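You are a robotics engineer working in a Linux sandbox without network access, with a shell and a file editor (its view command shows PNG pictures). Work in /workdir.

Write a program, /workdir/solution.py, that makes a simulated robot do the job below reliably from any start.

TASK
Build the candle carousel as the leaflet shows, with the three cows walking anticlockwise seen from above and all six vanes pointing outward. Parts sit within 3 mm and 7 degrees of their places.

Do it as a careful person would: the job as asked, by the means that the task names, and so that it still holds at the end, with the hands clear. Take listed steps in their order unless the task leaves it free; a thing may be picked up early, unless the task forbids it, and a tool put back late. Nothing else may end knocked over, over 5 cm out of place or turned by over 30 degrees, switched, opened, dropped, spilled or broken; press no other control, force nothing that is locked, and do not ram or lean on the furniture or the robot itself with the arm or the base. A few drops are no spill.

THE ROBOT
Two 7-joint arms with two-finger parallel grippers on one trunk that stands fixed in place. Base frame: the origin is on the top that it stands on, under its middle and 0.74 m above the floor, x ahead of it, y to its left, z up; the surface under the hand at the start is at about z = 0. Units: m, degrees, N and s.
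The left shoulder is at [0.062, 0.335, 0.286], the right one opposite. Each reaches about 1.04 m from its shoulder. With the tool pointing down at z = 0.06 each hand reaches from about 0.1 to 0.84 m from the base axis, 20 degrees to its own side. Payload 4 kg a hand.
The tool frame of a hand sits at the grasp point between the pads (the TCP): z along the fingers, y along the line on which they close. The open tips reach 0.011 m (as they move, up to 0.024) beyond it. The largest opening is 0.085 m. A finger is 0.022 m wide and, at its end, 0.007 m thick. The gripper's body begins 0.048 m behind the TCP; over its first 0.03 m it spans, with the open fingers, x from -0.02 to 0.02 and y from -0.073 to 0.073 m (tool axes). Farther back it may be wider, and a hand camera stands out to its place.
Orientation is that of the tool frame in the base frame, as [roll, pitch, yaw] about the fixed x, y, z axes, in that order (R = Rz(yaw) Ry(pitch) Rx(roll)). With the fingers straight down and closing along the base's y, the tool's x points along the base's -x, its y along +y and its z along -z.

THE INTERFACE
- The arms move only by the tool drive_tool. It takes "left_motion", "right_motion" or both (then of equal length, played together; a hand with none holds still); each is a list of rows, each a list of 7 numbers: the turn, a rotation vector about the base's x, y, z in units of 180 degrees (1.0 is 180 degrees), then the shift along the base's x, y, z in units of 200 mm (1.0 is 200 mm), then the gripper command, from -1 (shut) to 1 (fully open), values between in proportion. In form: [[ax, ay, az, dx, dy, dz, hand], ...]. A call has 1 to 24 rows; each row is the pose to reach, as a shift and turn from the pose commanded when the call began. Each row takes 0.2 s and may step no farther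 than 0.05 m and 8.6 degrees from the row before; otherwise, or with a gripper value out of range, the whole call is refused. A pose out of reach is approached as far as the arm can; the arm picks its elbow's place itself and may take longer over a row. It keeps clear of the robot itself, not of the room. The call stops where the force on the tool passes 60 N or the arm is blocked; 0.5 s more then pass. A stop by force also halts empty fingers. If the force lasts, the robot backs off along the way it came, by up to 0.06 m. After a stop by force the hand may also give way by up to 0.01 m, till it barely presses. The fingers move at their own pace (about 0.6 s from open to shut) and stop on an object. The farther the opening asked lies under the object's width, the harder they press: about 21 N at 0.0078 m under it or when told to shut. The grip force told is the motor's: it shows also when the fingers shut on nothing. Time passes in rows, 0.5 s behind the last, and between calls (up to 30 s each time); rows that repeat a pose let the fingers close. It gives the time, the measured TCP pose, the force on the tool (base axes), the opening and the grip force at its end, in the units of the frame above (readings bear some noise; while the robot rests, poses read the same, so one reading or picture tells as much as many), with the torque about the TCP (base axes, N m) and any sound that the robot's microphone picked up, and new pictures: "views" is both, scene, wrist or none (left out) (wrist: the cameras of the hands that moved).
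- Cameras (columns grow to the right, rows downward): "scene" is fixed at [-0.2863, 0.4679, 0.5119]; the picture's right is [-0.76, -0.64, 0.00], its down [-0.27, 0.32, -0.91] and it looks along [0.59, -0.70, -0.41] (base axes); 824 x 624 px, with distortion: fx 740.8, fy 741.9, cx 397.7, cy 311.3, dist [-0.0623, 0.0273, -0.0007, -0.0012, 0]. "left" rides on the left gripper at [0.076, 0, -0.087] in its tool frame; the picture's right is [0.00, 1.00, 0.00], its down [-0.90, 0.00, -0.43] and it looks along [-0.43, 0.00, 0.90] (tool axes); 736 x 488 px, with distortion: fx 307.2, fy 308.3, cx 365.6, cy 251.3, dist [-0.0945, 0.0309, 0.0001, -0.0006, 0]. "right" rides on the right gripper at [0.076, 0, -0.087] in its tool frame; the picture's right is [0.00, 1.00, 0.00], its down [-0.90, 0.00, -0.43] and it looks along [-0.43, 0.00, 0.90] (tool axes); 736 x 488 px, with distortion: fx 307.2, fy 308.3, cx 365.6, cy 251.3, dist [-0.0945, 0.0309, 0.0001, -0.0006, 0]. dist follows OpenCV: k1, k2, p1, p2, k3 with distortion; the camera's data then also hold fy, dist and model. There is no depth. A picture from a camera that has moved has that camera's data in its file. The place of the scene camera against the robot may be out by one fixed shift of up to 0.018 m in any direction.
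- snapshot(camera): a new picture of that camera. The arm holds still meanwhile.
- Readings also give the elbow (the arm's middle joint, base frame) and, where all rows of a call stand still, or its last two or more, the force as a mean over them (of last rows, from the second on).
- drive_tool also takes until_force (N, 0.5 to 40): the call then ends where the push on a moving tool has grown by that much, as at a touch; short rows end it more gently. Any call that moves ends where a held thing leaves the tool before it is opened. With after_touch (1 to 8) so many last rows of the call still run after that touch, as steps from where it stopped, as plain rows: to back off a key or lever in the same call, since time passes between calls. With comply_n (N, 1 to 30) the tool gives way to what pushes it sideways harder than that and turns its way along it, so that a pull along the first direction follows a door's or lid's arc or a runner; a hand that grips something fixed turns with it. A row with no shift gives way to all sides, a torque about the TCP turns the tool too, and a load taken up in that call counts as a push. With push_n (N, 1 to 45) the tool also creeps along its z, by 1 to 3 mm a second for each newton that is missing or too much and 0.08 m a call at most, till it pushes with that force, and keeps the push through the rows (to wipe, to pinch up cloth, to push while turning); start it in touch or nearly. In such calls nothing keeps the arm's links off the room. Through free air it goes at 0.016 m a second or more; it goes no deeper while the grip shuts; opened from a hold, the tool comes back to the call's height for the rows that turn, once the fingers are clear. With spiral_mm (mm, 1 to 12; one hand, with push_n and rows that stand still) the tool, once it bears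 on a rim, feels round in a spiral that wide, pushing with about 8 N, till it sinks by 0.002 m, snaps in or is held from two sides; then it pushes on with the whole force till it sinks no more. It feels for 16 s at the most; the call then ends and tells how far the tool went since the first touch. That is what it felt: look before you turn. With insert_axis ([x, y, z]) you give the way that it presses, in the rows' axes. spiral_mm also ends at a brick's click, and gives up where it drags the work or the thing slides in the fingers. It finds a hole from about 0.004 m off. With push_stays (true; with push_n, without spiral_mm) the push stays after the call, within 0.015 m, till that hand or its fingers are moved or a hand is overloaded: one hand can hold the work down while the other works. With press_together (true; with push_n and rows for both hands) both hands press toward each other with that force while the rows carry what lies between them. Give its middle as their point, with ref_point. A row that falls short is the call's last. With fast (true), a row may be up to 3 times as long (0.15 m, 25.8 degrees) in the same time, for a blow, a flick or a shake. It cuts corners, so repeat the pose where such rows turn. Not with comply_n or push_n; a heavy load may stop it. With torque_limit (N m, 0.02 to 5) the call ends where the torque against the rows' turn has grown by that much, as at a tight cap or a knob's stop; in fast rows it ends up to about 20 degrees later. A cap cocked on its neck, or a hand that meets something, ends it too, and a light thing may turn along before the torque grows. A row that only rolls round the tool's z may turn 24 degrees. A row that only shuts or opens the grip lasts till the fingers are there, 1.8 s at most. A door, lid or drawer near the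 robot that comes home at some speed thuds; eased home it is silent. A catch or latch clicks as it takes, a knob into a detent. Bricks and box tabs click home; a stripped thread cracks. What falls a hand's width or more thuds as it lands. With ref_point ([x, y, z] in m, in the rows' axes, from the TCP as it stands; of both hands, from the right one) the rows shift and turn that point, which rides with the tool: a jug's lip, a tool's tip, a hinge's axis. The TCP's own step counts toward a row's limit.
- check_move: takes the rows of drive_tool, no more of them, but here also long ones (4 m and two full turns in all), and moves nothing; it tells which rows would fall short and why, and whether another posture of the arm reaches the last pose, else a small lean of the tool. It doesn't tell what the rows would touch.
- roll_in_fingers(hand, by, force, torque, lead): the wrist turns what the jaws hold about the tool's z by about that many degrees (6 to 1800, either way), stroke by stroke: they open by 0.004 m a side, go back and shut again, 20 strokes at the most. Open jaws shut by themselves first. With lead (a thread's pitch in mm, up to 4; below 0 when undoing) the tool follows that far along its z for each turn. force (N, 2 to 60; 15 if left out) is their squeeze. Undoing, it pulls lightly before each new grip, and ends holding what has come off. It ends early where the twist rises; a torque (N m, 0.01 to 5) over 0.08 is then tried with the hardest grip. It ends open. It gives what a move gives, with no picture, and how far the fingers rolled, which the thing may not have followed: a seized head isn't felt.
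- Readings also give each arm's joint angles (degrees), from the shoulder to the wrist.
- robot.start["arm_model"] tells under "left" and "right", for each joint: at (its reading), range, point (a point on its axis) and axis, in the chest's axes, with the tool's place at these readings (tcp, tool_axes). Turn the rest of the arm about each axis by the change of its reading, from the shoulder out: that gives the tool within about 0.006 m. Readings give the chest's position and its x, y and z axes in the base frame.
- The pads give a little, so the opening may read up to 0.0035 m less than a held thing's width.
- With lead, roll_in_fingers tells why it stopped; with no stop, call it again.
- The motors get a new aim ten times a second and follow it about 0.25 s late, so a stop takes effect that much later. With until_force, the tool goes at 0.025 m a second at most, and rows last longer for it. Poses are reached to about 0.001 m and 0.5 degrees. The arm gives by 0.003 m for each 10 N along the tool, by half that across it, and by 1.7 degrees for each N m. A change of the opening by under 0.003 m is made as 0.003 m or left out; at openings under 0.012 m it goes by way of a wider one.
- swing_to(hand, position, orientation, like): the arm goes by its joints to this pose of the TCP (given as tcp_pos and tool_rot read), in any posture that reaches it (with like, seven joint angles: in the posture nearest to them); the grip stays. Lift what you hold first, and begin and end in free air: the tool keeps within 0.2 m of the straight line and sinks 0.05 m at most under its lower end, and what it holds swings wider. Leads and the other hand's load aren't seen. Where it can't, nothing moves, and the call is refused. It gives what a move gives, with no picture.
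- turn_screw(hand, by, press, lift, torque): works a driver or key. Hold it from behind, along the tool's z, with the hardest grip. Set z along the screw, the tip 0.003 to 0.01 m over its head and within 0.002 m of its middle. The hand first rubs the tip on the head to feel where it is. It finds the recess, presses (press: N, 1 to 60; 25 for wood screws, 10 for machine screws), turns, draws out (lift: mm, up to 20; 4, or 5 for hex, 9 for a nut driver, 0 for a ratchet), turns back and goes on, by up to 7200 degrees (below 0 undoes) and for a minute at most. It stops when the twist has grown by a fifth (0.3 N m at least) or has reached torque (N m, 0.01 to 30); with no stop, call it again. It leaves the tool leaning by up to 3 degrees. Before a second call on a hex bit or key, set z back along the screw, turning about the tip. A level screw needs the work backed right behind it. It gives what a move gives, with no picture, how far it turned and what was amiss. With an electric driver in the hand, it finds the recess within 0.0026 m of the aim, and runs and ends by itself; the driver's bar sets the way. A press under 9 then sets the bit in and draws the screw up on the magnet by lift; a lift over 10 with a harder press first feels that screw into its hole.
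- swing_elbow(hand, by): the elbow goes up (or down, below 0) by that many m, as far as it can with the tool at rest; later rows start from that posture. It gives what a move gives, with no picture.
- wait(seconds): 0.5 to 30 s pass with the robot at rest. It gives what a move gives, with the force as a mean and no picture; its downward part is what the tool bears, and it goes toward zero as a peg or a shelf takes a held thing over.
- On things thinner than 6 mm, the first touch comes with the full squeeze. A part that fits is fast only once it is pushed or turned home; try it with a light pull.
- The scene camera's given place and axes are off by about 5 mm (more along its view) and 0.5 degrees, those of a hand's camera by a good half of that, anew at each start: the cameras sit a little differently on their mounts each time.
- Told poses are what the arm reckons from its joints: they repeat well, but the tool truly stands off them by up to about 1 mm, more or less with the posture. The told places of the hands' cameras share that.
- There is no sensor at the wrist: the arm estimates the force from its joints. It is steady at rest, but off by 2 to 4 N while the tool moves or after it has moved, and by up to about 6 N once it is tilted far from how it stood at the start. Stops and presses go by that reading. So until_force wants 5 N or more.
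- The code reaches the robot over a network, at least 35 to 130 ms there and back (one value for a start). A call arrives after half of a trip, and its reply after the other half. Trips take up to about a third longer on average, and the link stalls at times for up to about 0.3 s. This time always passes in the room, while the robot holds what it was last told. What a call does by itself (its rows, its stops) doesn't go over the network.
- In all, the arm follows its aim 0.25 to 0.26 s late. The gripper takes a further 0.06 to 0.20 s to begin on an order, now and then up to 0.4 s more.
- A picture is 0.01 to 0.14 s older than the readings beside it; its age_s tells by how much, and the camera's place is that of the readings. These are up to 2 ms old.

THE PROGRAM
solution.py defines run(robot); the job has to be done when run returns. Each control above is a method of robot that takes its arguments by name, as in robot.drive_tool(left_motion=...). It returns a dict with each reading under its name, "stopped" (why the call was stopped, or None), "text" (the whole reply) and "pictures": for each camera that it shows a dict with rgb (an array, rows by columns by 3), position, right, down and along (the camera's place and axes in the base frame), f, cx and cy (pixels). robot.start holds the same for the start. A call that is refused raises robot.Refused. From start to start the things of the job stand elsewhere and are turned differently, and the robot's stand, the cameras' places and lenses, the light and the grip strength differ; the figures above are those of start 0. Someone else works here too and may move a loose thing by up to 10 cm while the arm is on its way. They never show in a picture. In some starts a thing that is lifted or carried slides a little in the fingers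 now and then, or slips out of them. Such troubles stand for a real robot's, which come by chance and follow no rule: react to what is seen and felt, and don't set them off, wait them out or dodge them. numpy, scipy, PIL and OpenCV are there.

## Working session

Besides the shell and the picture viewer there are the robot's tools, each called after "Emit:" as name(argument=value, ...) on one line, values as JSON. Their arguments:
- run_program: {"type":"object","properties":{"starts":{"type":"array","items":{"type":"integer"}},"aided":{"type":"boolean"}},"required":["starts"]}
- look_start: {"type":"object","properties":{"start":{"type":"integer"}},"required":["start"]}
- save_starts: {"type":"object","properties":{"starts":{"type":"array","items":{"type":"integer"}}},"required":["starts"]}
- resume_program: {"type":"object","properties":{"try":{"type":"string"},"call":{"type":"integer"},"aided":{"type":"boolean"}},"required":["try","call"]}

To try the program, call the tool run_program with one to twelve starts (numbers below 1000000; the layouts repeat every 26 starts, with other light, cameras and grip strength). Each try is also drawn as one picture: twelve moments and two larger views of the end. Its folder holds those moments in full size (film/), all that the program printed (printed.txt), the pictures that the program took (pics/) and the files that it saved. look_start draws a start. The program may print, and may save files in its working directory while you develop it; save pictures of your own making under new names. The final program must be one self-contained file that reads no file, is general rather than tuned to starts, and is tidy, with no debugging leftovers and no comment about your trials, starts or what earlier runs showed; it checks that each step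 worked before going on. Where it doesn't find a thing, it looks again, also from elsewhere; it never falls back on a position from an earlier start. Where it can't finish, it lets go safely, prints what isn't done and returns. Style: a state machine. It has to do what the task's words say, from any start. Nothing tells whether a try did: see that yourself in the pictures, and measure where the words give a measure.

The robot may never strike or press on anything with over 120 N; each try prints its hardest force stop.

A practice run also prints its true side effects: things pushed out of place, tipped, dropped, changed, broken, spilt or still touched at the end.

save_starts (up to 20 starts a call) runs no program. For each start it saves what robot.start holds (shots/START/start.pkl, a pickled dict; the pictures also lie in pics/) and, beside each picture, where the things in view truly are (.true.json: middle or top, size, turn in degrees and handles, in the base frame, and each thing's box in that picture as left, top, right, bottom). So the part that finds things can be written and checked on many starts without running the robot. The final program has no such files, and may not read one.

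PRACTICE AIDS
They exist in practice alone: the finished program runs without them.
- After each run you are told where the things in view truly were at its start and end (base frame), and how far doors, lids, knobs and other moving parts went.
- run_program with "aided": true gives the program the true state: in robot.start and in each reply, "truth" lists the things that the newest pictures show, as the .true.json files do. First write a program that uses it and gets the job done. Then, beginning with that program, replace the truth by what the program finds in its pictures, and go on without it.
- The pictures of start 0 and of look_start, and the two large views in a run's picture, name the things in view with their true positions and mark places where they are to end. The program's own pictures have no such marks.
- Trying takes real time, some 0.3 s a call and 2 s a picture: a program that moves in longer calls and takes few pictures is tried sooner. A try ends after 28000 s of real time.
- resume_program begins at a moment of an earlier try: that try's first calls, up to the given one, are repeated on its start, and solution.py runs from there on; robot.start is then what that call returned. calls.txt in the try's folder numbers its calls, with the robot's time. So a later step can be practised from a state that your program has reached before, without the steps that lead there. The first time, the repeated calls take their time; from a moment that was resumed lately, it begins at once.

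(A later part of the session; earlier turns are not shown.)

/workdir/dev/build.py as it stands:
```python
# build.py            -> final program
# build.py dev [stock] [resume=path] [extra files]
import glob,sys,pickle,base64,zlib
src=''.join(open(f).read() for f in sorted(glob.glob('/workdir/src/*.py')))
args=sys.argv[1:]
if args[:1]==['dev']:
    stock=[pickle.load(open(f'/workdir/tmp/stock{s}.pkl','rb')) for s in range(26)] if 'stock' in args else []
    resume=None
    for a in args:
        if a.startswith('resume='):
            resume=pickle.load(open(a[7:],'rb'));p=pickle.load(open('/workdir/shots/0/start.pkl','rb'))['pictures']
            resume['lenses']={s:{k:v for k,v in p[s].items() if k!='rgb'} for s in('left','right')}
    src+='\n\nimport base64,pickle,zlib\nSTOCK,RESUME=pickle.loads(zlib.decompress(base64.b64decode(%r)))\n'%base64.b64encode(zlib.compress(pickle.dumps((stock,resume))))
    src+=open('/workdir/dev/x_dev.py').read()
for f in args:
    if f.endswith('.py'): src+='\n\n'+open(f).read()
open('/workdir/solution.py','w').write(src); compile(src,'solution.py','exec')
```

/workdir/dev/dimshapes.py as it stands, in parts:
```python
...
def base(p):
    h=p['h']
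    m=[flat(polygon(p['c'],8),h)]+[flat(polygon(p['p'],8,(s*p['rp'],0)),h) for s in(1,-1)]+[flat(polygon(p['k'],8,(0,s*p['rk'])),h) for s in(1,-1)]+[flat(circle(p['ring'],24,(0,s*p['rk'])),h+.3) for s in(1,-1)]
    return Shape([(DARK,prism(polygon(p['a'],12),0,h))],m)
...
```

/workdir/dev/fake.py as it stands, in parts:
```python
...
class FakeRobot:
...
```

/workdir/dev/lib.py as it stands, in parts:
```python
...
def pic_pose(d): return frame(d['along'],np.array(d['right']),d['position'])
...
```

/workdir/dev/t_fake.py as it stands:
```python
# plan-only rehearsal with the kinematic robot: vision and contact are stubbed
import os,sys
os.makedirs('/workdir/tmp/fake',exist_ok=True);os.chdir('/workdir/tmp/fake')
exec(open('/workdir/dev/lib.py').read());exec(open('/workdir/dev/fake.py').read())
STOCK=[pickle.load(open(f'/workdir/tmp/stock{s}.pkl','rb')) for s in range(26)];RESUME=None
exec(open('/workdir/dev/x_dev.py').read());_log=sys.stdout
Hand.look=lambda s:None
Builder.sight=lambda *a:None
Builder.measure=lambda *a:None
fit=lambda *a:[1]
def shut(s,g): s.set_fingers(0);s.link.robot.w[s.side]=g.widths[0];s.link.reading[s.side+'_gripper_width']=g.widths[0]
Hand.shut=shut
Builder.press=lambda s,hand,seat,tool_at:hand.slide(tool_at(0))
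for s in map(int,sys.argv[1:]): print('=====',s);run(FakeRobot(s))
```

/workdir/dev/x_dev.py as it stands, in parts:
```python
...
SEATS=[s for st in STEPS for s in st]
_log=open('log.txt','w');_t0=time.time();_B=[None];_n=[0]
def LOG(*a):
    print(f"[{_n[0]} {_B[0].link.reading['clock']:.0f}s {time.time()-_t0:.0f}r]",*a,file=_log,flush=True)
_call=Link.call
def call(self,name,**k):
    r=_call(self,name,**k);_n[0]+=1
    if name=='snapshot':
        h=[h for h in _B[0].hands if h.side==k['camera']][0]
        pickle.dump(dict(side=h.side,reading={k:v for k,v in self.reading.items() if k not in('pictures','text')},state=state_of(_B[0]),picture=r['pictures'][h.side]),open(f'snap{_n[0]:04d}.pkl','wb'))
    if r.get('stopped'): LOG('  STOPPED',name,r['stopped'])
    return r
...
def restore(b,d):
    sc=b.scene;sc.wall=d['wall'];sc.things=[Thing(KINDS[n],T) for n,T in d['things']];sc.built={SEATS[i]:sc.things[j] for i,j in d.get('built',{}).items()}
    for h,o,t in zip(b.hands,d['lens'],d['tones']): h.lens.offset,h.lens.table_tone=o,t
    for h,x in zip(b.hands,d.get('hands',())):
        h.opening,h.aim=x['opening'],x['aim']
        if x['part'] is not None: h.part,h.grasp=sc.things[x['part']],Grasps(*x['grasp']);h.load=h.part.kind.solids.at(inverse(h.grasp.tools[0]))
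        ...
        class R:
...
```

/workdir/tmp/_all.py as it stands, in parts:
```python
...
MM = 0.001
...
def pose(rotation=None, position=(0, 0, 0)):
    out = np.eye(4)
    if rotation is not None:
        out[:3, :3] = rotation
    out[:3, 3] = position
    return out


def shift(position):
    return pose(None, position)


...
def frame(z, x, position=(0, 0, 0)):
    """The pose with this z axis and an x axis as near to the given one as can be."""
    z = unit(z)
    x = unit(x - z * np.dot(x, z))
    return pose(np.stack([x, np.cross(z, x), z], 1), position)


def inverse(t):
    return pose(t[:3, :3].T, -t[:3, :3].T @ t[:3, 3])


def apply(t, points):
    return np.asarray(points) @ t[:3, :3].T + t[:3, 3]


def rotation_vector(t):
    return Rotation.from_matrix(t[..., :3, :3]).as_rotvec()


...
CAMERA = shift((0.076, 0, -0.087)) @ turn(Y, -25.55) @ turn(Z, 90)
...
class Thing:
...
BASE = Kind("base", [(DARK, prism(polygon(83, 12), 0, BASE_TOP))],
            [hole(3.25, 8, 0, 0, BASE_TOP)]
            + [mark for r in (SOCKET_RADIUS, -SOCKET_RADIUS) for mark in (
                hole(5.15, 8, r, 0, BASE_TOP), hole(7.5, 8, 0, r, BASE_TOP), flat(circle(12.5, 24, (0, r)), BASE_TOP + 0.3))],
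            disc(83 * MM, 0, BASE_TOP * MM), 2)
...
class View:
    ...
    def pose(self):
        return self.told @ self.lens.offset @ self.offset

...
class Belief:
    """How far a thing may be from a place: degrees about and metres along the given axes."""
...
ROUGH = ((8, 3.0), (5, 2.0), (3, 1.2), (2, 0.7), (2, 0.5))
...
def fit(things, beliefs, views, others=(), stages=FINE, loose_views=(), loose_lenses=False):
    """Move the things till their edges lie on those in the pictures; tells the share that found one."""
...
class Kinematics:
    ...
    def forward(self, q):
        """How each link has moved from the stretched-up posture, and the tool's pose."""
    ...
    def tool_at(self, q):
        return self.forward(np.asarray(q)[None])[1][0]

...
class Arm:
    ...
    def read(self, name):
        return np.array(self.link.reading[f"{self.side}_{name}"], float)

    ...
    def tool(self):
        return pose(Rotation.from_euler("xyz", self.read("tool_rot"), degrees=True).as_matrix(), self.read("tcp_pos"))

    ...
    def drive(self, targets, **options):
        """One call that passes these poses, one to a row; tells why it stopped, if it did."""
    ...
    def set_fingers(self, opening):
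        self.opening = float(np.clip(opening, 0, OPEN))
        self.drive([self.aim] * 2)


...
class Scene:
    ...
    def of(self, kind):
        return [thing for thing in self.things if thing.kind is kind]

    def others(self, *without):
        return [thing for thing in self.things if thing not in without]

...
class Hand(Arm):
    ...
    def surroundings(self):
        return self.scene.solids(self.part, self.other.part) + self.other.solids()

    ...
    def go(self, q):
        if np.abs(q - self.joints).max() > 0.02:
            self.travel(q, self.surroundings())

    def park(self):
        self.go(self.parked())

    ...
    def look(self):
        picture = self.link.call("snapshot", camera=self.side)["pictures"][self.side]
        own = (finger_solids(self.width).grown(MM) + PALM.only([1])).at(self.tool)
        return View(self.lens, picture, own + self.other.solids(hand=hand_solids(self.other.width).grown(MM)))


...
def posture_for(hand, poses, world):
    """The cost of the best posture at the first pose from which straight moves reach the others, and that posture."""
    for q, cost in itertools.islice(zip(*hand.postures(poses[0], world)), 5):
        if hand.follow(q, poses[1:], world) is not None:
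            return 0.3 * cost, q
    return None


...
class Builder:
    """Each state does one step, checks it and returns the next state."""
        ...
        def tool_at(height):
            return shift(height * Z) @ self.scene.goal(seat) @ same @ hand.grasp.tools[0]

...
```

```bash
cd /workdir && ls runs/009_start2 | head -50; cut -c1-230 runs/009_start2/log.txt; echo; cut -c1-230 runs/009_start0/log.txt | grep -v step
```

```text
calls.txt
film
film.png
log.txt
pics
printed.txt
snap0007.pkl
snap0011.pkl
snap0020.pkl
snap0021.pkl
snap0026.pkl
snap0027.pkl
snap0032.pkl
snap0033.pkl
snap0049.pkl
snap0050.pkl
snap0061.pkl
snap0065.pkl
snap0074.pkl
snap0075.pkl
snap0080.pkl
snap0081.pkl
snap0086.pkl
snap0087.pkl
snap0101.pkl
snap0102.pkl
solution.py
state0000.pkl
state0010.pkl
state0053.pkl
state0064.pkl
state0105.pkl
[0 0s 0r] CHOOSE 
[0 0s 1r] PICK left platter at [319.74 218.84  85.87] up[ 0. -0.  1.] cost 0.62 w8 o22 z[ 0.  0. -1.] x[-1.  0.  0.] tip[  0.   0. 100.]
[7 18s 15r]   sight platter [ 0.68  0.12 -0.39] mm [-0.11  0.07  0.11] deg sup 0.89 cov 0.94
[10 24s 20r] EXAMINE 
[11 24s 21r]   sight platter [-0.34 -0.15  0.23] mm [-0.1  -0.36 -0.1 ] deg sup 0.84 cov 0.87
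[11 24s 21r] INSERT seat 0 cost 0.30 w8 o22 z[-0.01  0.   -1.  ] x[-1.   -0.    0.01] tip[ 0.91 -0.57 99.8 ]
[21 46s 48r]   measure: part [-0.16  0.1   0.44] mm [0.16 0.44 0.19] deg parent [0.49 0.63 0.31] mm [0.04 0.06 0.03] deg [0.89 0.86] | off goal [-0.9  -0.71 19.71] mm [0.17 0.52 0.29] deg
[27 50s 54r]   measure: part [ 0.1  -0.06  0.03] mm [-0.02 -0.03  0.02] deg parent [-0.07 -0.14 -0.08] mm [-0.03  0.   -0.01] deg [0.9  0.85] | off goal [ 0.51  0.13 15.92] mm [-0.12 -0.1   0.32] deg
[33 54s 59r]   measure: part [ 0.23 -0.14 -0.19] mm [-0.03  0.07  0.03] deg parent [ 0.12 -0.05 -0.01] mm [ 0.03  0.03 -0.02] deg [0.9  0.86] | off goal [-0.36 -0.79 16.14] mm [-0.16 -0.07 -0.13] deg
[38 58s 63r]    step [-0.2  -0.47 11.44] mm [-0.16 -0.17 -0.13] deg lag [ 0.31 -0.24  0.01] F [-0.6 -0.3  0.6]
[39 59s 65r]    step [-0.19 -0.47 10.24] mm [-0.16 -0.17 -0.13] deg lag [ 0.31 -0.24  0.31] F [-0.4 -0.1  0.4]
[40 60s 65r]    step [-0.37 -0.33  8.64] mm [-0.16 -0.07 -0.13] deg lag [ 0.21 -0.14  0.21] F [-0.2  0.4  0.3]
[41 61s 66r]    step [-0.49 -0.52  7.14] mm [-0.16 -0.07 -0.13] deg lag [ 0.31 -0.34  0.21] F [-0.5  0.4  0.4]
[42 62s 67r]    step [-0.4  -0.48  5.44] mm [-0.16 -0.17 -0.13] deg lag [ 0.21 -0.44  0.01] F [0.  0.3 0.2]
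[43 62s 68r]    step [-0.36 -0.33  4.24] mm [-0.16 -0.07 -0.13] deg lag [ 0.21 -0.14  0.31] F [0.  0.6 0.4]
[44 63s 69r]    step [-0.49 -0.29  2.64] mm [-0.16 -0.07 -0.13] deg lag [ 0.11 -0.24  0.21] F [0.  0.5 0.3]
[45 64s 70r]    step [-0.39 -0.46  1.44] mm [-0.16 -0.07 -0.13] deg lag [ 0.31 -0.24  0.51] F [0.5 0.8 1.2]
[46 65s 71r]    step [-0.38 -0.47  1.44] mm [-0.06 -0.07 -0.23] deg lag [ 0.51 -0.34  2.01] F [0.3 1.7 4.8]
[47 66s 72r]    step [-0.4  -0.83  1.44] mm [-0.06 -0.07 -0.23] deg lag [ 0.81 -0.54  3.51] F [0.  2.1 7.1]
[48 67s 73r]    step [-0.32 -0.99  1.34] mm [-0.16 -0.07 -0.23] deg lag [0. 0. 0.] F [ 0.3  2.1 10. ]
[50 67s 76r]   measure: part [ 0.13  0.76 -0.01] mm [ 0.24 -0.11  0.11] deg parent [ 0.03  0.   -0.13] mm [ 0.02 -0.02  0.01] deg [0.89 0.86] | off goal [-0.21 -0.24  1.46] mm [ 0.05 -0.17 -0.13] deg
[53 71s 80r] CHOOSE 
[53 71s 81r] PICK left cow at [138.43 -78.53  19.34] up[0.   0.01 1.  ] cost 0.72 w42 o56 z[ 0.    0.26 -0.97] x[0.   0.97 0.26] tip[ 2.35  1.55 16.3 ]
[61 91s 95r]   sight cow [0.68 0.6  0.17] mm [ 0.28 -0.89 -0.66] deg sup 0.78 cov 0.73
[64 97s 100r] EXAMINE 
[65 97s 101r]   sight cow [ 1.3   0.22 -0.47] mm [-0.49 -0.44  0.14] deg sup 0.63 cov 0.84
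[65 97s 101r] INSERT seat 1 cost 0.42 w42 o56 z[-0.    0.27 -0.96] x[0.   0.96 0.27] tip[ 1.24  1.5  16.82]
[75 124s 134r]   measure: part [-0.53 -0.99  1.56] mm [ 0.2   1.11 -0.52] deg parent [0.01 0.13 0.59] mm [-0.21  0.17 -0.14] deg [0.7  0.92] | off goal [-0.15 -0.92 17.51] mm [-0.22  0.63 -0.52] deg
[81 128s 140r]   measure: part [-0.14  0.28 -0.61] mm [0.28 0.6  0.  ] deg parent [-0.13 -0.23 -0.13] mm [-0.02 -0.04 -0.01] deg [0.7  0.92] | off goal [-0.56  0.96 12.53] mm [0.7  0.35 0.07] deg
[87 132s 145r]   measure: part [ 0.09 -0.22 -0.23] mm [-0.27 -0.16  0.23] deg parent [-0.01  0.14 -0.12] mm [ 0.01 -0.03  0.01] deg [0.66 0.92] | off goal [ 0.13 -0.15 12.35] mm [-0.24 -0.19  0.28] deg
[92 137s 149r]    step [-0.16 -0.7   8.16] mm [-0.04  0.   -0.07] deg lag [ 0.23  0.24 -0.25] F [-0.5  0.   1.5]
[93 138s 150r]    step [ 0.11 -0.71  7.07] mm [ 0.06  0.   -0.07] deg lag [0.03 0.44 0.15] F [0.  0.1 1.6]
[94 138s 151r]    step [ 0.05 -0.74  4.66] mm [-0.04 -0.09 -0.1 ] deg lag [ 0.13  0.34 -0.75] F [-0.4 -0.3  1.8]
[95 139s 153r]    step [ 0.07 -0.69  3.76] mm [-0.04  0.   -0.07] deg lag [ 0.03  0.34 -0.15] F [-0.1  0.   2. ]
[96 140s 154r]    step [ 0.3  -0.68  2.36] mm [-0.04  0.   -0.07] deg lag [-0.17  0.44 -0.05] F [0.1 0.  2.2]
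[97 141s 155r]    step [ 0.08 -0.7   0.56] mm [-0.04  0.   -0.07] deg lag [ 0.03  0.34 -0.35] F [-0.2  0.4  2.5]
[98 142s 156r]    step [-0.18 -0.85  0.26] mm [-0.04  0.   -0.07] deg lag [0.33 0.34 0.85] F [0.1 0.6 4.5]
[99 142s 157r]    step [-0.08 -0.95 -0.33] mm [ 0.06  0.   -0.07] deg lag [0.33 0.54 1.75] F [0.1 1.3 7.1]
[100 143s 158r]    step [-0.1  -1.04 -0.43] mm [ 0.06  0.1  -0.04] deg lag [0.33 0.64 3.15] F [0.5 1.7 9.3]
[102 143s 160r]   measure: part [-0.07 -0.09  0.34] mm [ 0.54  0.11 -0.1 ] deg parent [0.69 0.26 0.54] mm [0.15 0.11 2.05] deg [0.71 0.52] | off goal [-1.52 -0.38 -0.57] mm [ 0.5   0.35 -2.2 ] deg
[105 148s 164r] CHOOSE 
[105 148s 164r] PICK left cow at [ 246.33 -184.3    19.17] up[ 0.01 -0.01  1.  ] cost 0.99 w42 o56 z[ 0.    0.26 -0.97] x[0.   0.97 0.26] tip[ 2.35  1.55 16.3 ]
[108 159s 172r]   STOPPED swing_to stopped (right hand): the arm was blocked (upper arm on something outside); the commanded pose is now the measured one
[108 159s 172r] TROUBLE the right arm was stopped on its way
[108 159s 172r] END 2

[0 0s 0r] CHOOSE 
[0 0s 1r] PICK left platter at [295.7  172.35  91.37] up[-0.18 -0.    0.98] cost 0.64 w8 o22 z[ 0.  0. -1.] x[-1.  0.  0.] tip[  0.   0. 100.]
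[7 18s 15r]   sight platter [0.45 0.31 0.02] mm [-0.01  0.12 -0.02] deg sup 0.89 cov 0.99
[10 24s 21r] EXAMINE 
[11 24s 22r]   sight platter [ 0.46 -0.35 -0.15] mm [-0.13 -2.21  0.06] deg sup 0.81 cov 0.95
[11 24s 22r] INSERT seat 0 cost 0.29 w8 o22 z[-0.03 -0.   -1.  ] x[-1.    0.    0.03] tip[ 3.37  0.16 99.99]
[21 45s 48r]   measure: part [-0.01  0.28  0.52] mm [0.01 2.17 0.08] deg parent [ 0.41 -0.39  0.76] mm [ 0.07  0.01 -0.  ] deg [0.89 0.87] | off goal [-0.5   0.24 19.85] mm [0.24 2.01 0.19] deg
[27 49s 53r]   measure: part [0.07 0.26 0.32] mm [0.07 0.03 0.1 ] deg parent [0.   0.   0.06] mm [ 0.02 -0.03 -0.  ] deg [0.89 0.88] | off goal [-0.31 -1.31 15.34] mm [-0.22  0.23 -0.01] deg
[33 52s 58r]   measure: part [-0.76 -0.12 -0.25] mm [0.   0.07 0.03] deg parent [0.19 0.36 0.02] mm [ 0.07 -0.03 -0.03] deg [0.89 0.88] | off goal [ 0.08 -1.16 15.98] mm [-0.05 -0.08 -0.04] deg
[50 64s 73r]   measure: part [-0.04  0.17  0.23] mm [0.2  0.24 0.2 ] deg parent [-0.23 -0.18  0.1 ] mm [-0.03 -0.    0.01] deg [0.89 0.87] | off goal [ 0.35 -0.06  1.51] mm [0.15 0.3  0.14] deg
[53 69s 78r] CHOOSE 
[53 69s 80r] PICK right cow at [ 391.17 -397.57   20.21] up[-0.   -0.02  1.  ] cost 3.67 w12 o18 z[-0.5   0.   -0.87] x[ 0.87  0.   -0.5 ] tip[-1.17  0.   14.9 ]
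[60 84s 91r]   sight cow [ 0.46  0.35 -0.26] mm [-0.13 -1.29  1.5 ] deg sup 0.75 cov 0.61
[63 89s 96r] EXAMINE 
[64 89s 97r]   sight cow [-2.25  0.14 -0.22] mm [0.65 3.09 0.56] deg sup 0.75 cov 0.22
[64 89s 97r] INSERT seat 1 cost 1.91 w12 o16 z[-0.45 -0.01 -0.89] x[ 0.89 -0.01 -0.45] tip[ 0.13  0.54 15.33]
[78 123s 136r]   measure: part [ 2.41 -0.13  0.71] mm [-0.36 -2.84 -0.36] deg parent [ 0.04  0.14 -0.35] mm [-0.04 -0.13 -0.04] deg [0.72 0.95] | off goal [ 2.68 -0.87 18.39] mm [-0.43 -2.95 -0.22] deg
[84 127s 142r]   measure: part [0.1  0.22 0.3 ] mm [-0.91  0.06 -0.34] deg parent [-0.12 -0.05 -0.04] mm [-0.02  0.04  0.01] deg [0.76 0.95] | off goal [ 0.31  0.08 13.71] mm [-0.83 -0.12 -0.66] deg
[90 130s 147r]   measure: part [-0.08 -0.28 -0.01] mm [ 0.75 -0.1   0.9 ] deg parent [0.   0.05 0.11] mm [-0.03 -0.05  0.  ] deg [0.76 0.94] | off goal [-0.57 -0.63 13.33] mm [ 0.92 -0.44  1.19] deg
[106 141s 162r]   measure: part [-0.13  0.72  0.26] mm [ 2.49  0.46 -0.04] deg parent [ 0.4   0.15 -0.26] mm [0.48 1.34 1.53] deg [0.7 0.5] | off goal [0.09 0.34 1.07] mm [ 1.21  0.97 -1.4 ] deg
[109 146s 167r] CHOOSE 
[109 146s 169r] PICK left cow at [352.73  16.5    6.75] up[ 0.01 -1.   -0.02] cost 5.97 w35 o49 z[0.   0.97 0.26] x[ 0.   -0.26  0.97] tip[-3.3  -0.12 -5.88]
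[118 176s 191r]   sight cow [ 0.6  -1.15 -0.06] mm [-0.52  0.06 -0.34] deg sup 0.82 cov 0.86
[121 182s 195r] EXAMINE 
[122 182s 196r]   sight cow [ 0.41 -0.46  0.23] mm [-0.08 -0.62 -0.86] deg sup 0.82 cov 0.72
[122 182s 197r] PASS_ON cost 3.77 w42 o56 z[ 0.    0.26 -0.97] x[0.   0.97 0.26] tip[ 2.35  1.55 16.3 ]
[123 186s 202r] TROUBLE swing_to was refused: it found no way there; nothing moved
[123 186s 202r] END 2
```

View /workdir/runs/009_start2/film.png

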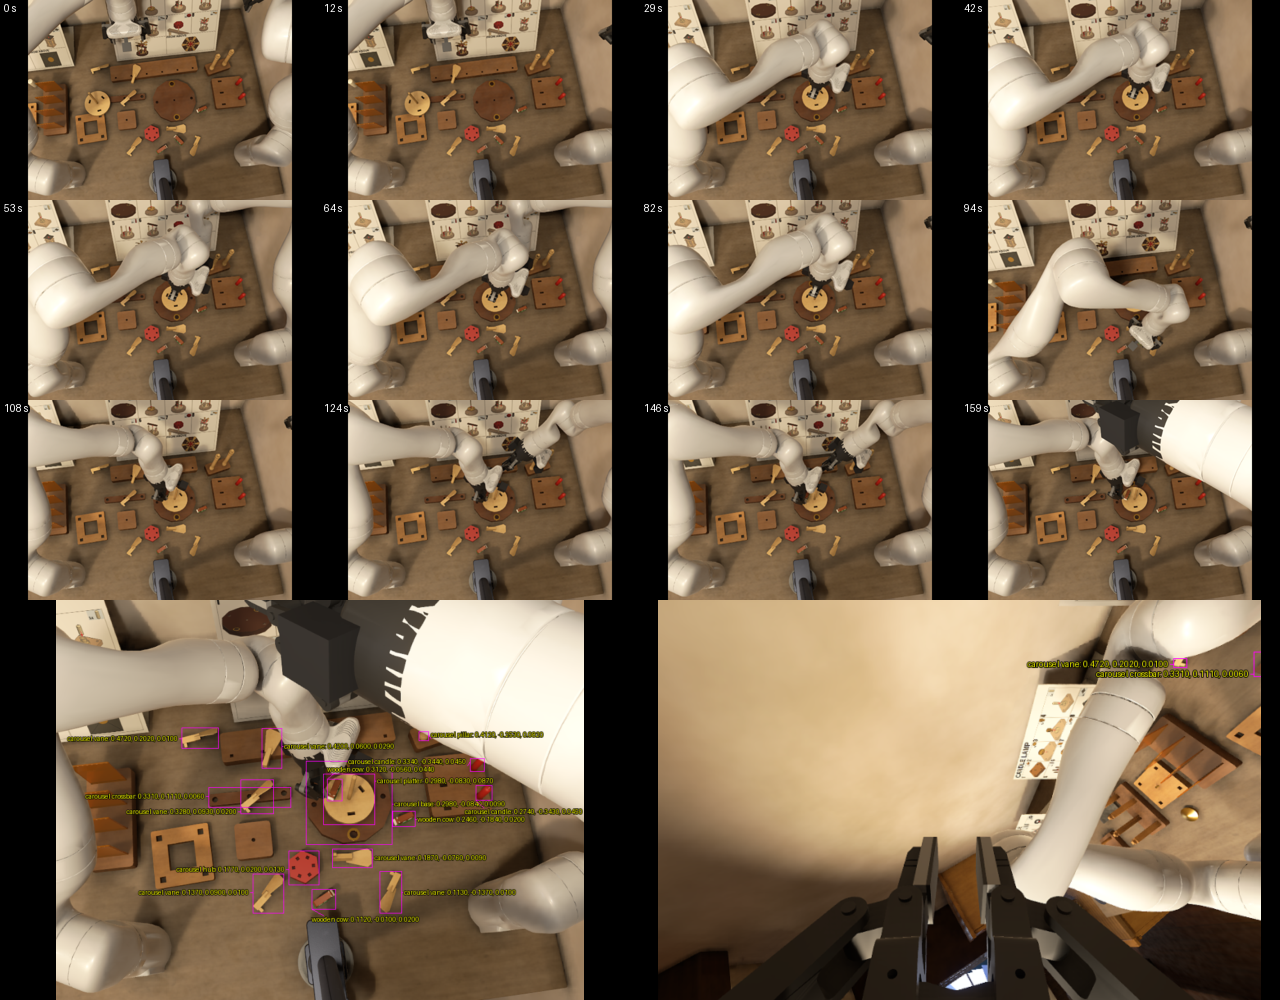

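```bash
cd /workdir && sed -n '20,40p;104,110p' runs/009_start2/calls.txt | cut -c1-330; tail -4 runs/009_start0/calls.txt | cut -c1-400; grep step runs/009_start0/log.txt | tail -10 | cut -c1-200
```

```text
20 46.4 s snapshot
21 46.5 s snapshot
22 47.6 s drive_tool
23 48.5 s drive_tool
24 49.3 s drive_tool
25 50.1 s drive_tool
26 50.2 s snapshot
27 50.4 s snapshot
28 51.2 s drive_tool
29 52.2 s drive_tool
30 53.0 s drive_tool
31 53.8 s drive_tool
32 53.9 s snapshot
33 54.1 s snapshot
34 55.1 s drive_tool
35 56.0 s drive_tool
36 56.8 s drive_tool
37 57.6 s drive_tool
38 58.4 s drive_tool
39 59.2 s drive_tool
40 60.0 s drive_tool
104 146.0 s drive_tool
105 147.6 s drive_tool
106 151.7 s swing_to
107 155.3 s swing_to
108 158.6 s swing_to
120 180.4 s drive_tool
121 181.7 s drive_tool
122 181.7 s snapshot
123 185.8 s swing_to
[95 134s 151r]    step [ 0.65 -0.31  9.01] mm [ 0.05 -0.04  0.09] deg lag [ 0.32 -0.04  0.72] F [-0.1  0.5  0.8]
[96 135s 152r]    step [ 0.56 -0.53  6.81] mm [ 0.05 -0.04  0.19] deg lag [ 0.52 -0.14  0.02] F [ 0.4 -0.7  0.2]
[97 136s 153r]    step [ 0.45 -0.42  5.81] mm [ 0.05 -0.04  0.09] deg lag [ 0.42 -0.24  0.52] F [-0.5 -0.6  0.9]
[98 137s 154r]    step [ 0.55 -0.41  4.31] mm [ 0.05 -0.04  0.09] deg lag [ 0.42 -0.14  0.52] F [-0.3  0.   0.6]
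[99 138s 155r]    step [ 0.75 -0.31  3.01] mm [ 0.05 -0.04  0.09] deg lag [0.32 0.06 0.72] F [-0.1 -0.2  0.9]
[100 138s 156r]    step [ 0.85 -0.4   1.41] mm [ 0.05 -0.04  0.09] deg lag [0.42 0.16 0.62] F [ 0.  -0.2  0.4]
[101 139s 157r]    step [ 1.15 -0.49  0.31] mm [ 0.05 -0.04  0.09] deg lag [0.52 0.46 1.02] F [ 0.3 -0.5  2. ]
[102 140s 158r]    step [ 1.09 -0.54  0.23] mm [0.14 0.05 0.14] deg lag [0.62 0.46 2.42] F [ 0.4 -0.8  6. ]
[103 141s 159r]    step [ 1.16 -0.71  0.11] mm [ 0.05 -0.04  0.19] deg lag [0.72 0.46 3.82] F [ 1.3 -0.3  8.1]
[104 141s 160r]    step [ 1.11 -1.01 -0.17] mm [0.05 0.06 0.19] deg lag [0. 0. 0.] F [ 1.4 -0.6 12.4]
```

```bash
cd /workdir && cat > tmp/dbg.py <<'E'
exec(open('/workdir/dev/lib.py').read())
for r in('009_start2','009_start0'):
  for f in sorted(glob.glob(f'runs/{r}/snap*.pkl')):
    d=pickle.load(open(f,'rb'));s=d['side'];R=d['reading'];T=pose(Rotation.from_euler('xyz',R[s+'_tool_rot'],degrees=True).as_matrix(),R[s+'_tcp_pos'])
    C=pic_pose(d['picture'])@inverse(CAMERA);aim=d['state']['hands'][s=='right']['aim'];e=inverse(T)@C;e2=inverse(aim)@C
    print(f[-8:-4],s[0],(e[:3,3]*1e3).round(2),np.degrees(rotation_vector(e)).round(2),'cam-aim',((C[:3,3]-aim[:3,3])*1e3).round(2),np.degrees(rotation_vector(e2)).round(2),R[s+'_gripper_width'],d['picture'].get('age_s'))
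print({k:v for k,v in d['picture'].items() if k!='rgb'})
E
python3 tmp/dbg.py
```

```text
0007 l [-0.08  0.16 -0.16] [-0.04  0.1   0.02] cam-aim [-0.09  0.21 -0.08] [ 0.13  0.13 -0.14] 0.022 0.028
0011 l [0.05 0.15 0.03] [0.02 0.1  0.  ] cam-aim [-0.48  0.37  0.7 ] [ 0.08  0.06 -0.04] 0.0081 0.049
0020 l [ 0.    0.25 -0.12] [-0.    0.09  0.01] cam-aim [-0.29 -0.1  -0.3 ] [-0.03  0.25 -0.12] 0.0081 0.052
0021 r [ 0.52 -0.13 -0.02] [-0.    0.05 -0.05] cam-aim [ 0.26  0.43 -0.26] [0.26 0.17 0.03] 0.0201 0.047
0026 l [ 0.08  0.22 -0.27] [0.01 0.05 0.02] cam-aim [-0.11  0.26 -0.05] [-0.01 -0.11 -0.29] 0.0081 0.046
0027 r [ 0.48 -0.16 -0.1 ] [-0.1   0.05 -0.05] cam-aim [ 0.26  0.43 -0.26] [0.26 0.17 0.03] 0.0201 0.038
0032 l [-0.23  0.1  -0.12] [0.01 0.09 0.02] cam-aim [ 0.68 -0.1   0.07] [0.16 0.14 0.02] 0.0081 0.051
0033 r [ 0.48 -0.17 -0.1 ] [-0.1   0.05 -0.04] cam-aim [ 0.26  0.43 -0.26] [0.26 0.17 0.03] 0.0201 0.033
0049 l [-0.26  0.39  0.03] [ 0.1   0.2  -0.05] cam-aim [-0.21  0.42 -0.03] [ 0.1   0.2  -0.05] 0.0081 0.043
0050 r [ 0.48 -0.17 -0.1 ] [-0.    0.05 -0.04] cam-aim [ 0.26  0.43 -0.16] [0.26 0.17 0.03] 0.0201 0.048
0061 l [ 0.96  0.5  -0.18] [ 0.04 -0.01 -0.04] cam-aim [0.01 1.   0.22] [ 0.02 -0.12  0.09] 0.0561 0.039
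0065 l [1.06 0.54 0.24] [ 0.    0.13 -0.03] cam-aim [-0.37  0.61  0.8 ] [-0.14  0.04 -0.11] 0.0425 0.047
0074 l [ 0.01  0.27 -0.64] [-0.02  0.11  0.04] cam-aim [-0.51  0.3   0.09] [-0.31 -0.14  0.1 ] 0.0425 0.052
0075 r [-0.09 -0.08  0.04] [0.03 0.1  0.  ] cam-aim [-0.02  0.37 -0.55] [ 0.17  0.12 -0.11] 0.0201 0.034
0080 l [ 0.13  0.1  -0.27] [-0.    0.13  0.03] cam-aim [-0.2  -0.27 -0.09] [-0.05  0.22  0.04] 0.0425 0.037
0081 r [-0.15 -0.15  0.04] [0.03 0.1  0.  ] cam-aim [-0.02  0.37 -0.55] [ 0.17  0.12 -0.11] 0.0201 0.028
0086 l [-0.07  0.19  0.01] [ 0.03  0.06 -0.01] cam-aim [ 0.12  0.4  -0.42] [-0.21  0.08 -0.27] 0.0425 0.052
0087 r [-0.15 -0.15  0.04] [0.03 0.1  0.  ] cam-aim [-0.02  0.37 -0.55] [ 0.17  0.12 -0.11] 0.0201 0.047
0101 l [-0.16  0.2  -0.21] [0.05 0.11 0.02] cam-aim [0.26 0.92 3.31] [0.15 0.17 0.04] 0.0425 0.026
0102 r [-0.09 -0.08  0.04] [0.03 0.1  0.  ] cam-aim [-0.02  0.37 -0.55] [ 0.17  0.12 -0.11] 0.0201 0.031
0007 l [ 0.09 -0.32 -0.13] [-0.07  0.07  0.1 ] cam-aim [ 0.46 -0.09  0.38] [ 0.11 -0.07  0.06] 0.022 0.03
0011 l [ 0.15 -0.68 -0.17] [-0.02  0.02  0.01] cam-aim [0.48 0.01 0.43] [ 0.14 -0.24  0.06] 0.008 0.033
0020 l [-0.3  -0.32  0.11] [-0.01  0.06  0.08] cam-aim [ 0.02 -0.43 -0.03] [-0.23 -0.02 -0.03] 0.008 0.045
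0021 r [-0.06  0.24  0.19] [0.03 0.12 0.01] cam-aim [-0.09 -0.01  0.02] [-0.01  0.03 -0.14] 0.0201 0.036
0026 l [-0.38 -0.18 -0.28] [-0.06  0.09  0.07] cam-aim [ 0.35 -0.71 -0.37] [-0.03  0.04  0.36] 0.008 0.027
0027 r [-0.11  0.17  0.23] [0.03 0.12 0.  ] cam-aim [-0.19 -0.01  0.03] [-0.01  0.03 -0.15] 0.0201 0.027
0032 l [ 0.24 -0.31 -0.01] [-0.07  0.14  0.04] cam-aim [ 0.22 -1.08  0.42] [-0.04  0.01  0.15] 0.008 0.023
0033 r [-0.11  0.16  0.23] [0.03 0.12 0.01] cam-aim [-0.19 -0.01  0.04] [-0.01  0.03 -0.14] 0.0201 0.024
0049 l [-0.11 -0.58 -0.14] [-0.04  0.02  0.07] cam-aim [ 0.08 -0.59  0.14] [-0.04  0.02  0.07] 0.008 0.032
0050 r [-0.11  0.16  0.23] [0.03 0.12 0.01] cam-aim [-0.19 -0.01  0.03] [-0.01  0.03 -0.14] 0.0201 0.032
0060 r [0.23 0.34 0.4 ] [0.09 0.06 0.01] cam-aim [ 0.04 -0.28 -0.71] [ 0.03  0.23 -0.15] 0.0171 0.023
0064 r [-0.04  0.13  0.19] [0.07 0.01 0.01] cam-aim [-0.1  -0.51 -0.29] [-0.02  0.02 -0.11] 0.0122 0.04
0077 r [0.12 0.18 0.68] [0.09 0.09 0.07] cam-aim [ 0.81  0.1  -0.25] [-0.14  0.17  0.08] 0.0122 0.036
0078 l [-0.32  0.47  0.42] [0.01 0.   0.08] cam-aim [0.65 0.38 0.09] [ 0.02  0.19 -0.11] 0.0186 0.018
0083 r [ 0.07 -0.09  0.42] [-0.01  0.15  0.07] cam-aim [ 0.44 -0.08 -0.18] [0.18 0.15 0.05] 0.0122 0.027
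0084 l [-0.32  0.47  0.42] [0.01 0.   0.07] cam-aim [0.65 0.38 0.09] [ 0.02  0.19 -0.11] 0.0186 0.03
0089 r [-0.01  0.1   0.43] [0.   0.05 0.04] cam-aim [ 0.71 -0.27  0.36] [-0.11  0.21  0.05] 0.0122 0.037
0090 l [-0.32  0.48  0.41] [ 0.   -0.    0.07] cam-aim [0.66 0.39 0.11] [ 0.01  0.18 -0.12] 0.0186 0.025
0105 r [-0.23 -0.25  0.58] [0.06 0.08 0.06] cam-aim [-0.27 -0.48 -0.39] [0.06 0.08 0.06] 0.0122 0.031
0106 l [-0.28  0.43  0.49] [-0.    0.08  0.13] cam-aim [0.65 0.38 0.1 ] [ 0.01  0.18 -0.11] 0.0186 0.034
0118 l [ 0.78  0.75 -0.02] [0.02 0.08 0.12] cam-aim [1.34 0.39 0.27] [0.16 0.13 0.01] 0.0486 0.044
0122 l [ 0.66 -0.05 -0.12] [0.05 0.09 0.12] cam-aim [0.93 0.52 0.18] [0.03 0.26 0.04] 0.035 0.042
{'position': array([0.3739, 0.0424, 0.1635]), 'right': array([ 0.664 , -0.7476,  0.0123]), 'down': array([-0.7327, -0.6472,  0.2106]), 'along': array([-0.1495, -0.1488, -0.9775]), 'f': 307.2, 'cx': 365.6, 'cy': 251.3, 'fy': 308.3, 'dist': array([-0.0945,  0.0309,  0.0001, -0.0006,  0.    ]), 'model': 'radial', 'age_s': 0.042}
```

```bash
cd /workdir && python3 - <<'E'
p='dev/x_dev.py';s=open(p).read()
s=s.replace('''    r=_call(self,name,**k);_n[0]+=1
''','''    try: r=_call(self,name,**k)
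    except Trouble as t:
        LOG('  REFUSED',name,k,t,[np.degrees(h.joints) for h in _B[0].hands]);raise
    _n[0]+=1;pickle.dump((_n[0],name,k,{a:v for a,v in r.items() if a!='pictures'}),_calls);_calls.flush()
''').replace("_log=open('log.txt','w');","_log=open('log.txt','w');_calls=open('calls.pkl','wb');")
s=s.replace("LOG('  STOPPED',name,r['stopped'])","LOG('  STOPPED',name,r['stopped'],k.get('like',''),[np.degrees(h.joints) for h in _B[0].hands] if name=='swing_to' else '')")
open(p,'w').write(s)
E
cat > tmp/dbg.py <<'E'
import sys;sys.argv=['x']
exec(open('/workdir/dev/t_fake.py').read())
def resume(path):
    d=pickle.load(open('/workdir/'+path,'rb'));s=int(path.split('start')[1].split('/')[0]);r=FakeRobot(s);r.start.update(d['reading'])
    r.q={h:np.radians(r.start[h+'_joint angles']) for h in r.K};r.w={h:r.start[h+'_gripper_width'] for h in r.K}
    b=_B[0]=Builder(r);restore(b,d);return b,getattr(b,d['name'])
if __name__=='__main__':
    _sw=FakeRobot.swing_to
    def sw(s,hand,position,orientation,like):
        print('   swing',hand,np.degrees(s.q[hand]).round(),'->',np.round(like),'tcp',s.K[hand].tool_at(s.q[hand])[:3,3]*1e3,np.array(position)*1e3,'elbow',[ (apply(s.K[hand].forward(q[None])[0][0,2],s.K[hand].points[3])*1e3).round() for q in(s.q[hand],np.radians(like))]);return _sw(s,hand,position,orientation,like)
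    FakeRobot.swing_to=sw
    b,st=resume('runs/009_start2/state0105.pkl');print(b.scene.wall);st()()
    b,st=resume('runs/009_start0/state0121.pkl');print(b.scene.wall);st()()
E
OPENBLAS_NUM_THREADS=1 python3 tmp/dbg.py | cut -c1-260; sed -n '/^def resume/,/return b,/p' tmp/dbg.py >> dev/fake.py; cat runs/009_start2/pics/108*.json 2>/dev/null | head -3; ls runs/009_start2/film
```

```text
-0.44299999999999984
[0 148s 0r] CHOOSE 
[0 148s 1r] PICK left cow at [ 246.33 -184.3    19.17] up[ 0.01 -0.01  1.  ] cost 0.99 w42 o56 z[ 0.    0.26 -0.97] x[0.   0.97 0.26] tip[ 2.35  1.55 16.3 ]
   swing right [  6.  31.  -0. 122. -53.  39. -92.] -> [   8.   23.    4.  119.  -45.   47. -103.] tcp [ 408.31 -138.8    97.39] [ 408.31 -138.8   157.39] elbow [array([ 277., -315.,  646.]), array([ 225., -311.,  673.])]
   swing right [   8.   23.    4.  119.  -45.   47. -103.] -> [ 12.   5. -44.  43.  47. 105. -88.] tcp [ 408.31 -138.8   157.39] [ 444.24 -194.71  705.91] elbow [array([ 225., -311.,  673.]), array([  94., -330.,  705.])]
   swing right [ 12.   5. -44.  43.  47. 105. -88.] -> [-31. -23. -40.  74.  -2.  99. -84.] tcp [ 444.24 -194.71  705.91] [ 299.48 -213.57  563.55] elbow [array([  94., -330.,  705.]), array([ -89., -248.,  671.])]
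   swing right [-31. -23. -40.  74.  -2.  99. -84.] -> [  4. -18.   0.  80.   0. 100. -92.] tcp [ 299.48 -213.57  563.55] [ 302.45 -311.79  539.27] elbow [array([ -89., -248.,  671.]), array([ -69., -345.,  686.])]
   swing left [ 25.  35. -28. 105.   1.  40.  70.] -> [ 21.  21. -34.  85.  -3.  73.  68.] tcp [321.27 -41.59 117.02] [321.27 -41.59 317.03] elbow [array([278., 235., 633.]), array([200., 284., 680.])]
   swing left [ 21.  21. -34.  85.  -3.  73.  68.] -> [ 49.  44. -21.  75.  -0.  65.  98.] tcp [321.27 -41.59 317.03] [ 261.76 -178.81  154.99] elbow [array([200., 284., 680.]), array([253., 114., 591.])]
   swing left [ 49.  44. -21.  75.  -0.  65.  98.] -> [ 50.  48. -20.  79.   1.  58.  99.] tcp [ 261.76 -178.81  154.99] [ 261.76 -178.82   95.  ] elbow [array([253., 114., 591.]), array([267.,  96., 568.])]
-0.44299999999999984
[12 182s 1r] EXAMINE 
[12 182s 4r] PASS_ON cost 3.78 w42 o56 z[ 0.    0.26 -0.97] x[0.   0.97 0.26] tip[ 2.35  1.55 16.3 ]
   swing left [  60.   37.    1.  109.   21.   38. -118.] -> [  56.   19.   -5.   93.   16.   70. -108.] tcp [333.79   5.42  61.08] [333.79   5.42 261.08] elbow [array([191., 114., 623.]), array([142., 218., 683.])]
   swing left [  56.   19.   -5.   93.   16.   70. -108.] -> [ 11.  52.  19. 117. -58.  78. 128.] tcp [333.79   5.42 261.08] [319.05 126.16  84.31] elbow [array([142., 218., 683.]), array([387., 275., 545.])]
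   swing right [  4. -18.   0.  80.   0. 100.  21.] -> [-13.  -1. -40.  44.  -5. 107.  19.] tcp [ 302.5  -311.77  539.31] [ 361.01 -137.19  665.58] elbow [array([ -69., -345.,  686.]), array([  47., -334.,  706.])]
   swing right [-13.  -1. -40.  44.  -5. 107.  19.] -> [ 16.   1. -26.  81. -35.  54. -67.] tcp [ 361.01 -137.19  665.58] [352.14 125.97 571.82] elbow [array([  47., -334.,  706.]), array([  68., -334.,  707.])]
   swing right [ 16.   1. -26.  81. -35.  54. -67.] -> [ 17.  45.   0. 104. -58.  70. -82.] tcp [352.14 125.97 571.82] [358.11  18.53 139.97] elbow [array([  68., -334.,  707.]), array([ 348., -248.,  581.])]
{"position": [0.3599, -0.2318, 0.1458], "right": [-0.7407, 0.5697, 0.3562], "down": [0.6198, 0.3745, 0.6897], "along": [0.2595, 0.7316, -0.6304], "f": 307.2, "cx": 365.6, "cy": 251.3, "fy": 308.3, "dist": [-0.0945, 0.0309, 0.0001, -0.0006, 0], "model": "radial", "age_s": 0.047}00_0s.png
01_12s.png
02_29s.png
03_42s.png
04_53s.png
05_64s.png
06_82s.png
07_94s.png
08_108s.png
09_124s.png
10_146s.png
11_159s.png
```

```bash
cd /workdir && cat > dev/x_fine.py <<'E'
def fine(self):
    b=self;h=b.hands[0];b.hands[1].park();base=b.scene.of(BASE)[0]
    T=frame(-Z,X,base.place[:3,3]+[0,.03,.1]);h.set_fingers(.04)
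    h.go(posture_for(h,[T],h.surroundings())[1]);rng=np.random.default_rng(0)
    def meas(tag):
        v=h.look();t=Thing(BASE,base.place);fit([t],[Belief(t.place,.01,.01*MM)] if tag!='init' else [Belief(t.place,1,2*MM)],[v],b.scene.others(base),ROUGH[2:],[v] if tag!='init' else [])
        if tag=='init': base.place=t.place
        true=(v.pose@inverse(h.lens.offset)@inverse(CAMERA));told=v.told@inverse(CAMERA)
        LOG(tag,'aim',(h.aim[:3,3]-T[:3,3])*1e3,'tool-aim',(h.tool[:3,3]-h.aim[:3,3])*1e3,'cam-aim',(told[:3,3]-h.aim[:3,3])*1e3,'seen-aim',(true[:3,3]-h.aim[:3,3])*1e3,np.degrees(rotation_vector(true@inverse(h.aim))))
    meas('init')
    for k in range(3): h.drive([h.aim]*2);meas('hold')
    for d in [X*.3]*4+[-X*.3]*4+[Y*.3]*4+[-Y*.3]*4: h.drive([shift(d*MM)@h.aim]);meas('small')
    for k in range(6): h.drive([shift(rng.normal(0,1,3)*MM)@h.aim]*5);meas('rep5')
    for k in range(8):
        t=shift(np.r_[rng.normal(0,.7,2),0]*MM)@T;h.drive([shift(z*MM*Z)@t for z in(6,6,4,2,0)]);meas('updown')
    for k in range(8):
        t=shift(np.r_[rng.normal(0,.7,2),0]*MM)@T;h.drive([shift(np.array(z)*MM)@t for z in((2,2,4),(2,2,4),(1,1,2),(0,0,0))]);meas('diag')
Builder.choose=fine
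E
python3 dev/build.py dev stock dev/x_fine.py
```

```text
(no output)
```

Emit:
run_program(starts=[2])

```text
start 2: the program ran to its end; ended at 81 s after 88 calls; force stops 0; side effects: none; picture: runs/010_start2/film.png
truly, at the start (base frame, m): carousel base middle [0.298, -0.084, 0.009], turned -90.0 degrees; carousel platter middle [0.32, 0.219, 0.079], turned -78.0 degrees; wooden cow middle [0.112, -0.01, 0.02], turned -64.0 degrees; wooden cow middle [0.246, -0.184, 0.02], turned 108.0 degrees; wooden cow middle [0.139, -0.078, 0.02], turned 38.0 degrees; carousel pillar middle [0.412, -0.253, 0.082], turned -77.0 degrees; carousel candle middle [0.274, -0.343, 0.045], turned -91.0 degrees; carousel pillar middle [0.425, -0.308, 0.082], turned -77.0 degrees; carousel candle middle [0.334, -0.344, 0.045], turned -91.0 degrees; carousel crossbar middle [0.331, 0.111, 0.006], turned -91.0 degrees; carousel hub middle [0.177, 0.02, 0.013], turned -90.0 degrees; carousel vane middle [0.137, 0.09, 0.01], turned -49.0 degrees; carousel vane middle [0.42, 0.06, 0.029], turned -22.0 degrees; carousel vane middle [0.472, 0.202, 0.01], turned -84.0 degrees; carousel vane middle [0.187, -0.076, 0.009], turned -95.0 degrees; carousel vane middle [0.113, -0.137, 0.01], turned 144.0 degrees
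truly, at the end (base frame, m): carousel base middle [0.298, -0.084, 0.009], turned -90.0 degrees; carousel platter middle [0.32, 0.219, 0.079], turned -78.0 degrees; wooden cow middle [0.112, -0.01, 0.02], turned -64.0 degrees; wooden cow middle [0.246, -0.184, 0.02], turned 108.0 degrees; wooden cow middle [0.139, -0.078, 0.02], turned 38.0 degrees; carousel pillar middle [0.412, -0.253, 0.082], turned -77.0 degrees; carousel candle middle [0.274, -0.343, 0.045], turned -91.0 degrees; carousel pillar middle [0.425, -0.308, 0.082], turned -77.0 degrees; carousel candle middle [0.334, -0.344, 0.045], turned -91.0 degrees; carousel crossbar middle [0.331, 0.111, 0.006], turned -91.0 degrees; carousel hub middle [0.177, 0.02, 0.013], turned -90.0 degrees; carousel vane middle [0.137, 0.09, 0.01], turned -49.0 degrees; carousel vane middle [0.42, 0.06, 0.029], turned -22.0 degrees; carousel vane middle [0.187, -0.076, 0.009], turned -95.0 degrees; carousel vane middle [0.113, -0.137, 0.01], turned 144.0 degrees; carousel vane middle [0.328, 0.093, 0.02], turned -59.0 degrees
built 0 troubles 0 calls 88 real 88
```

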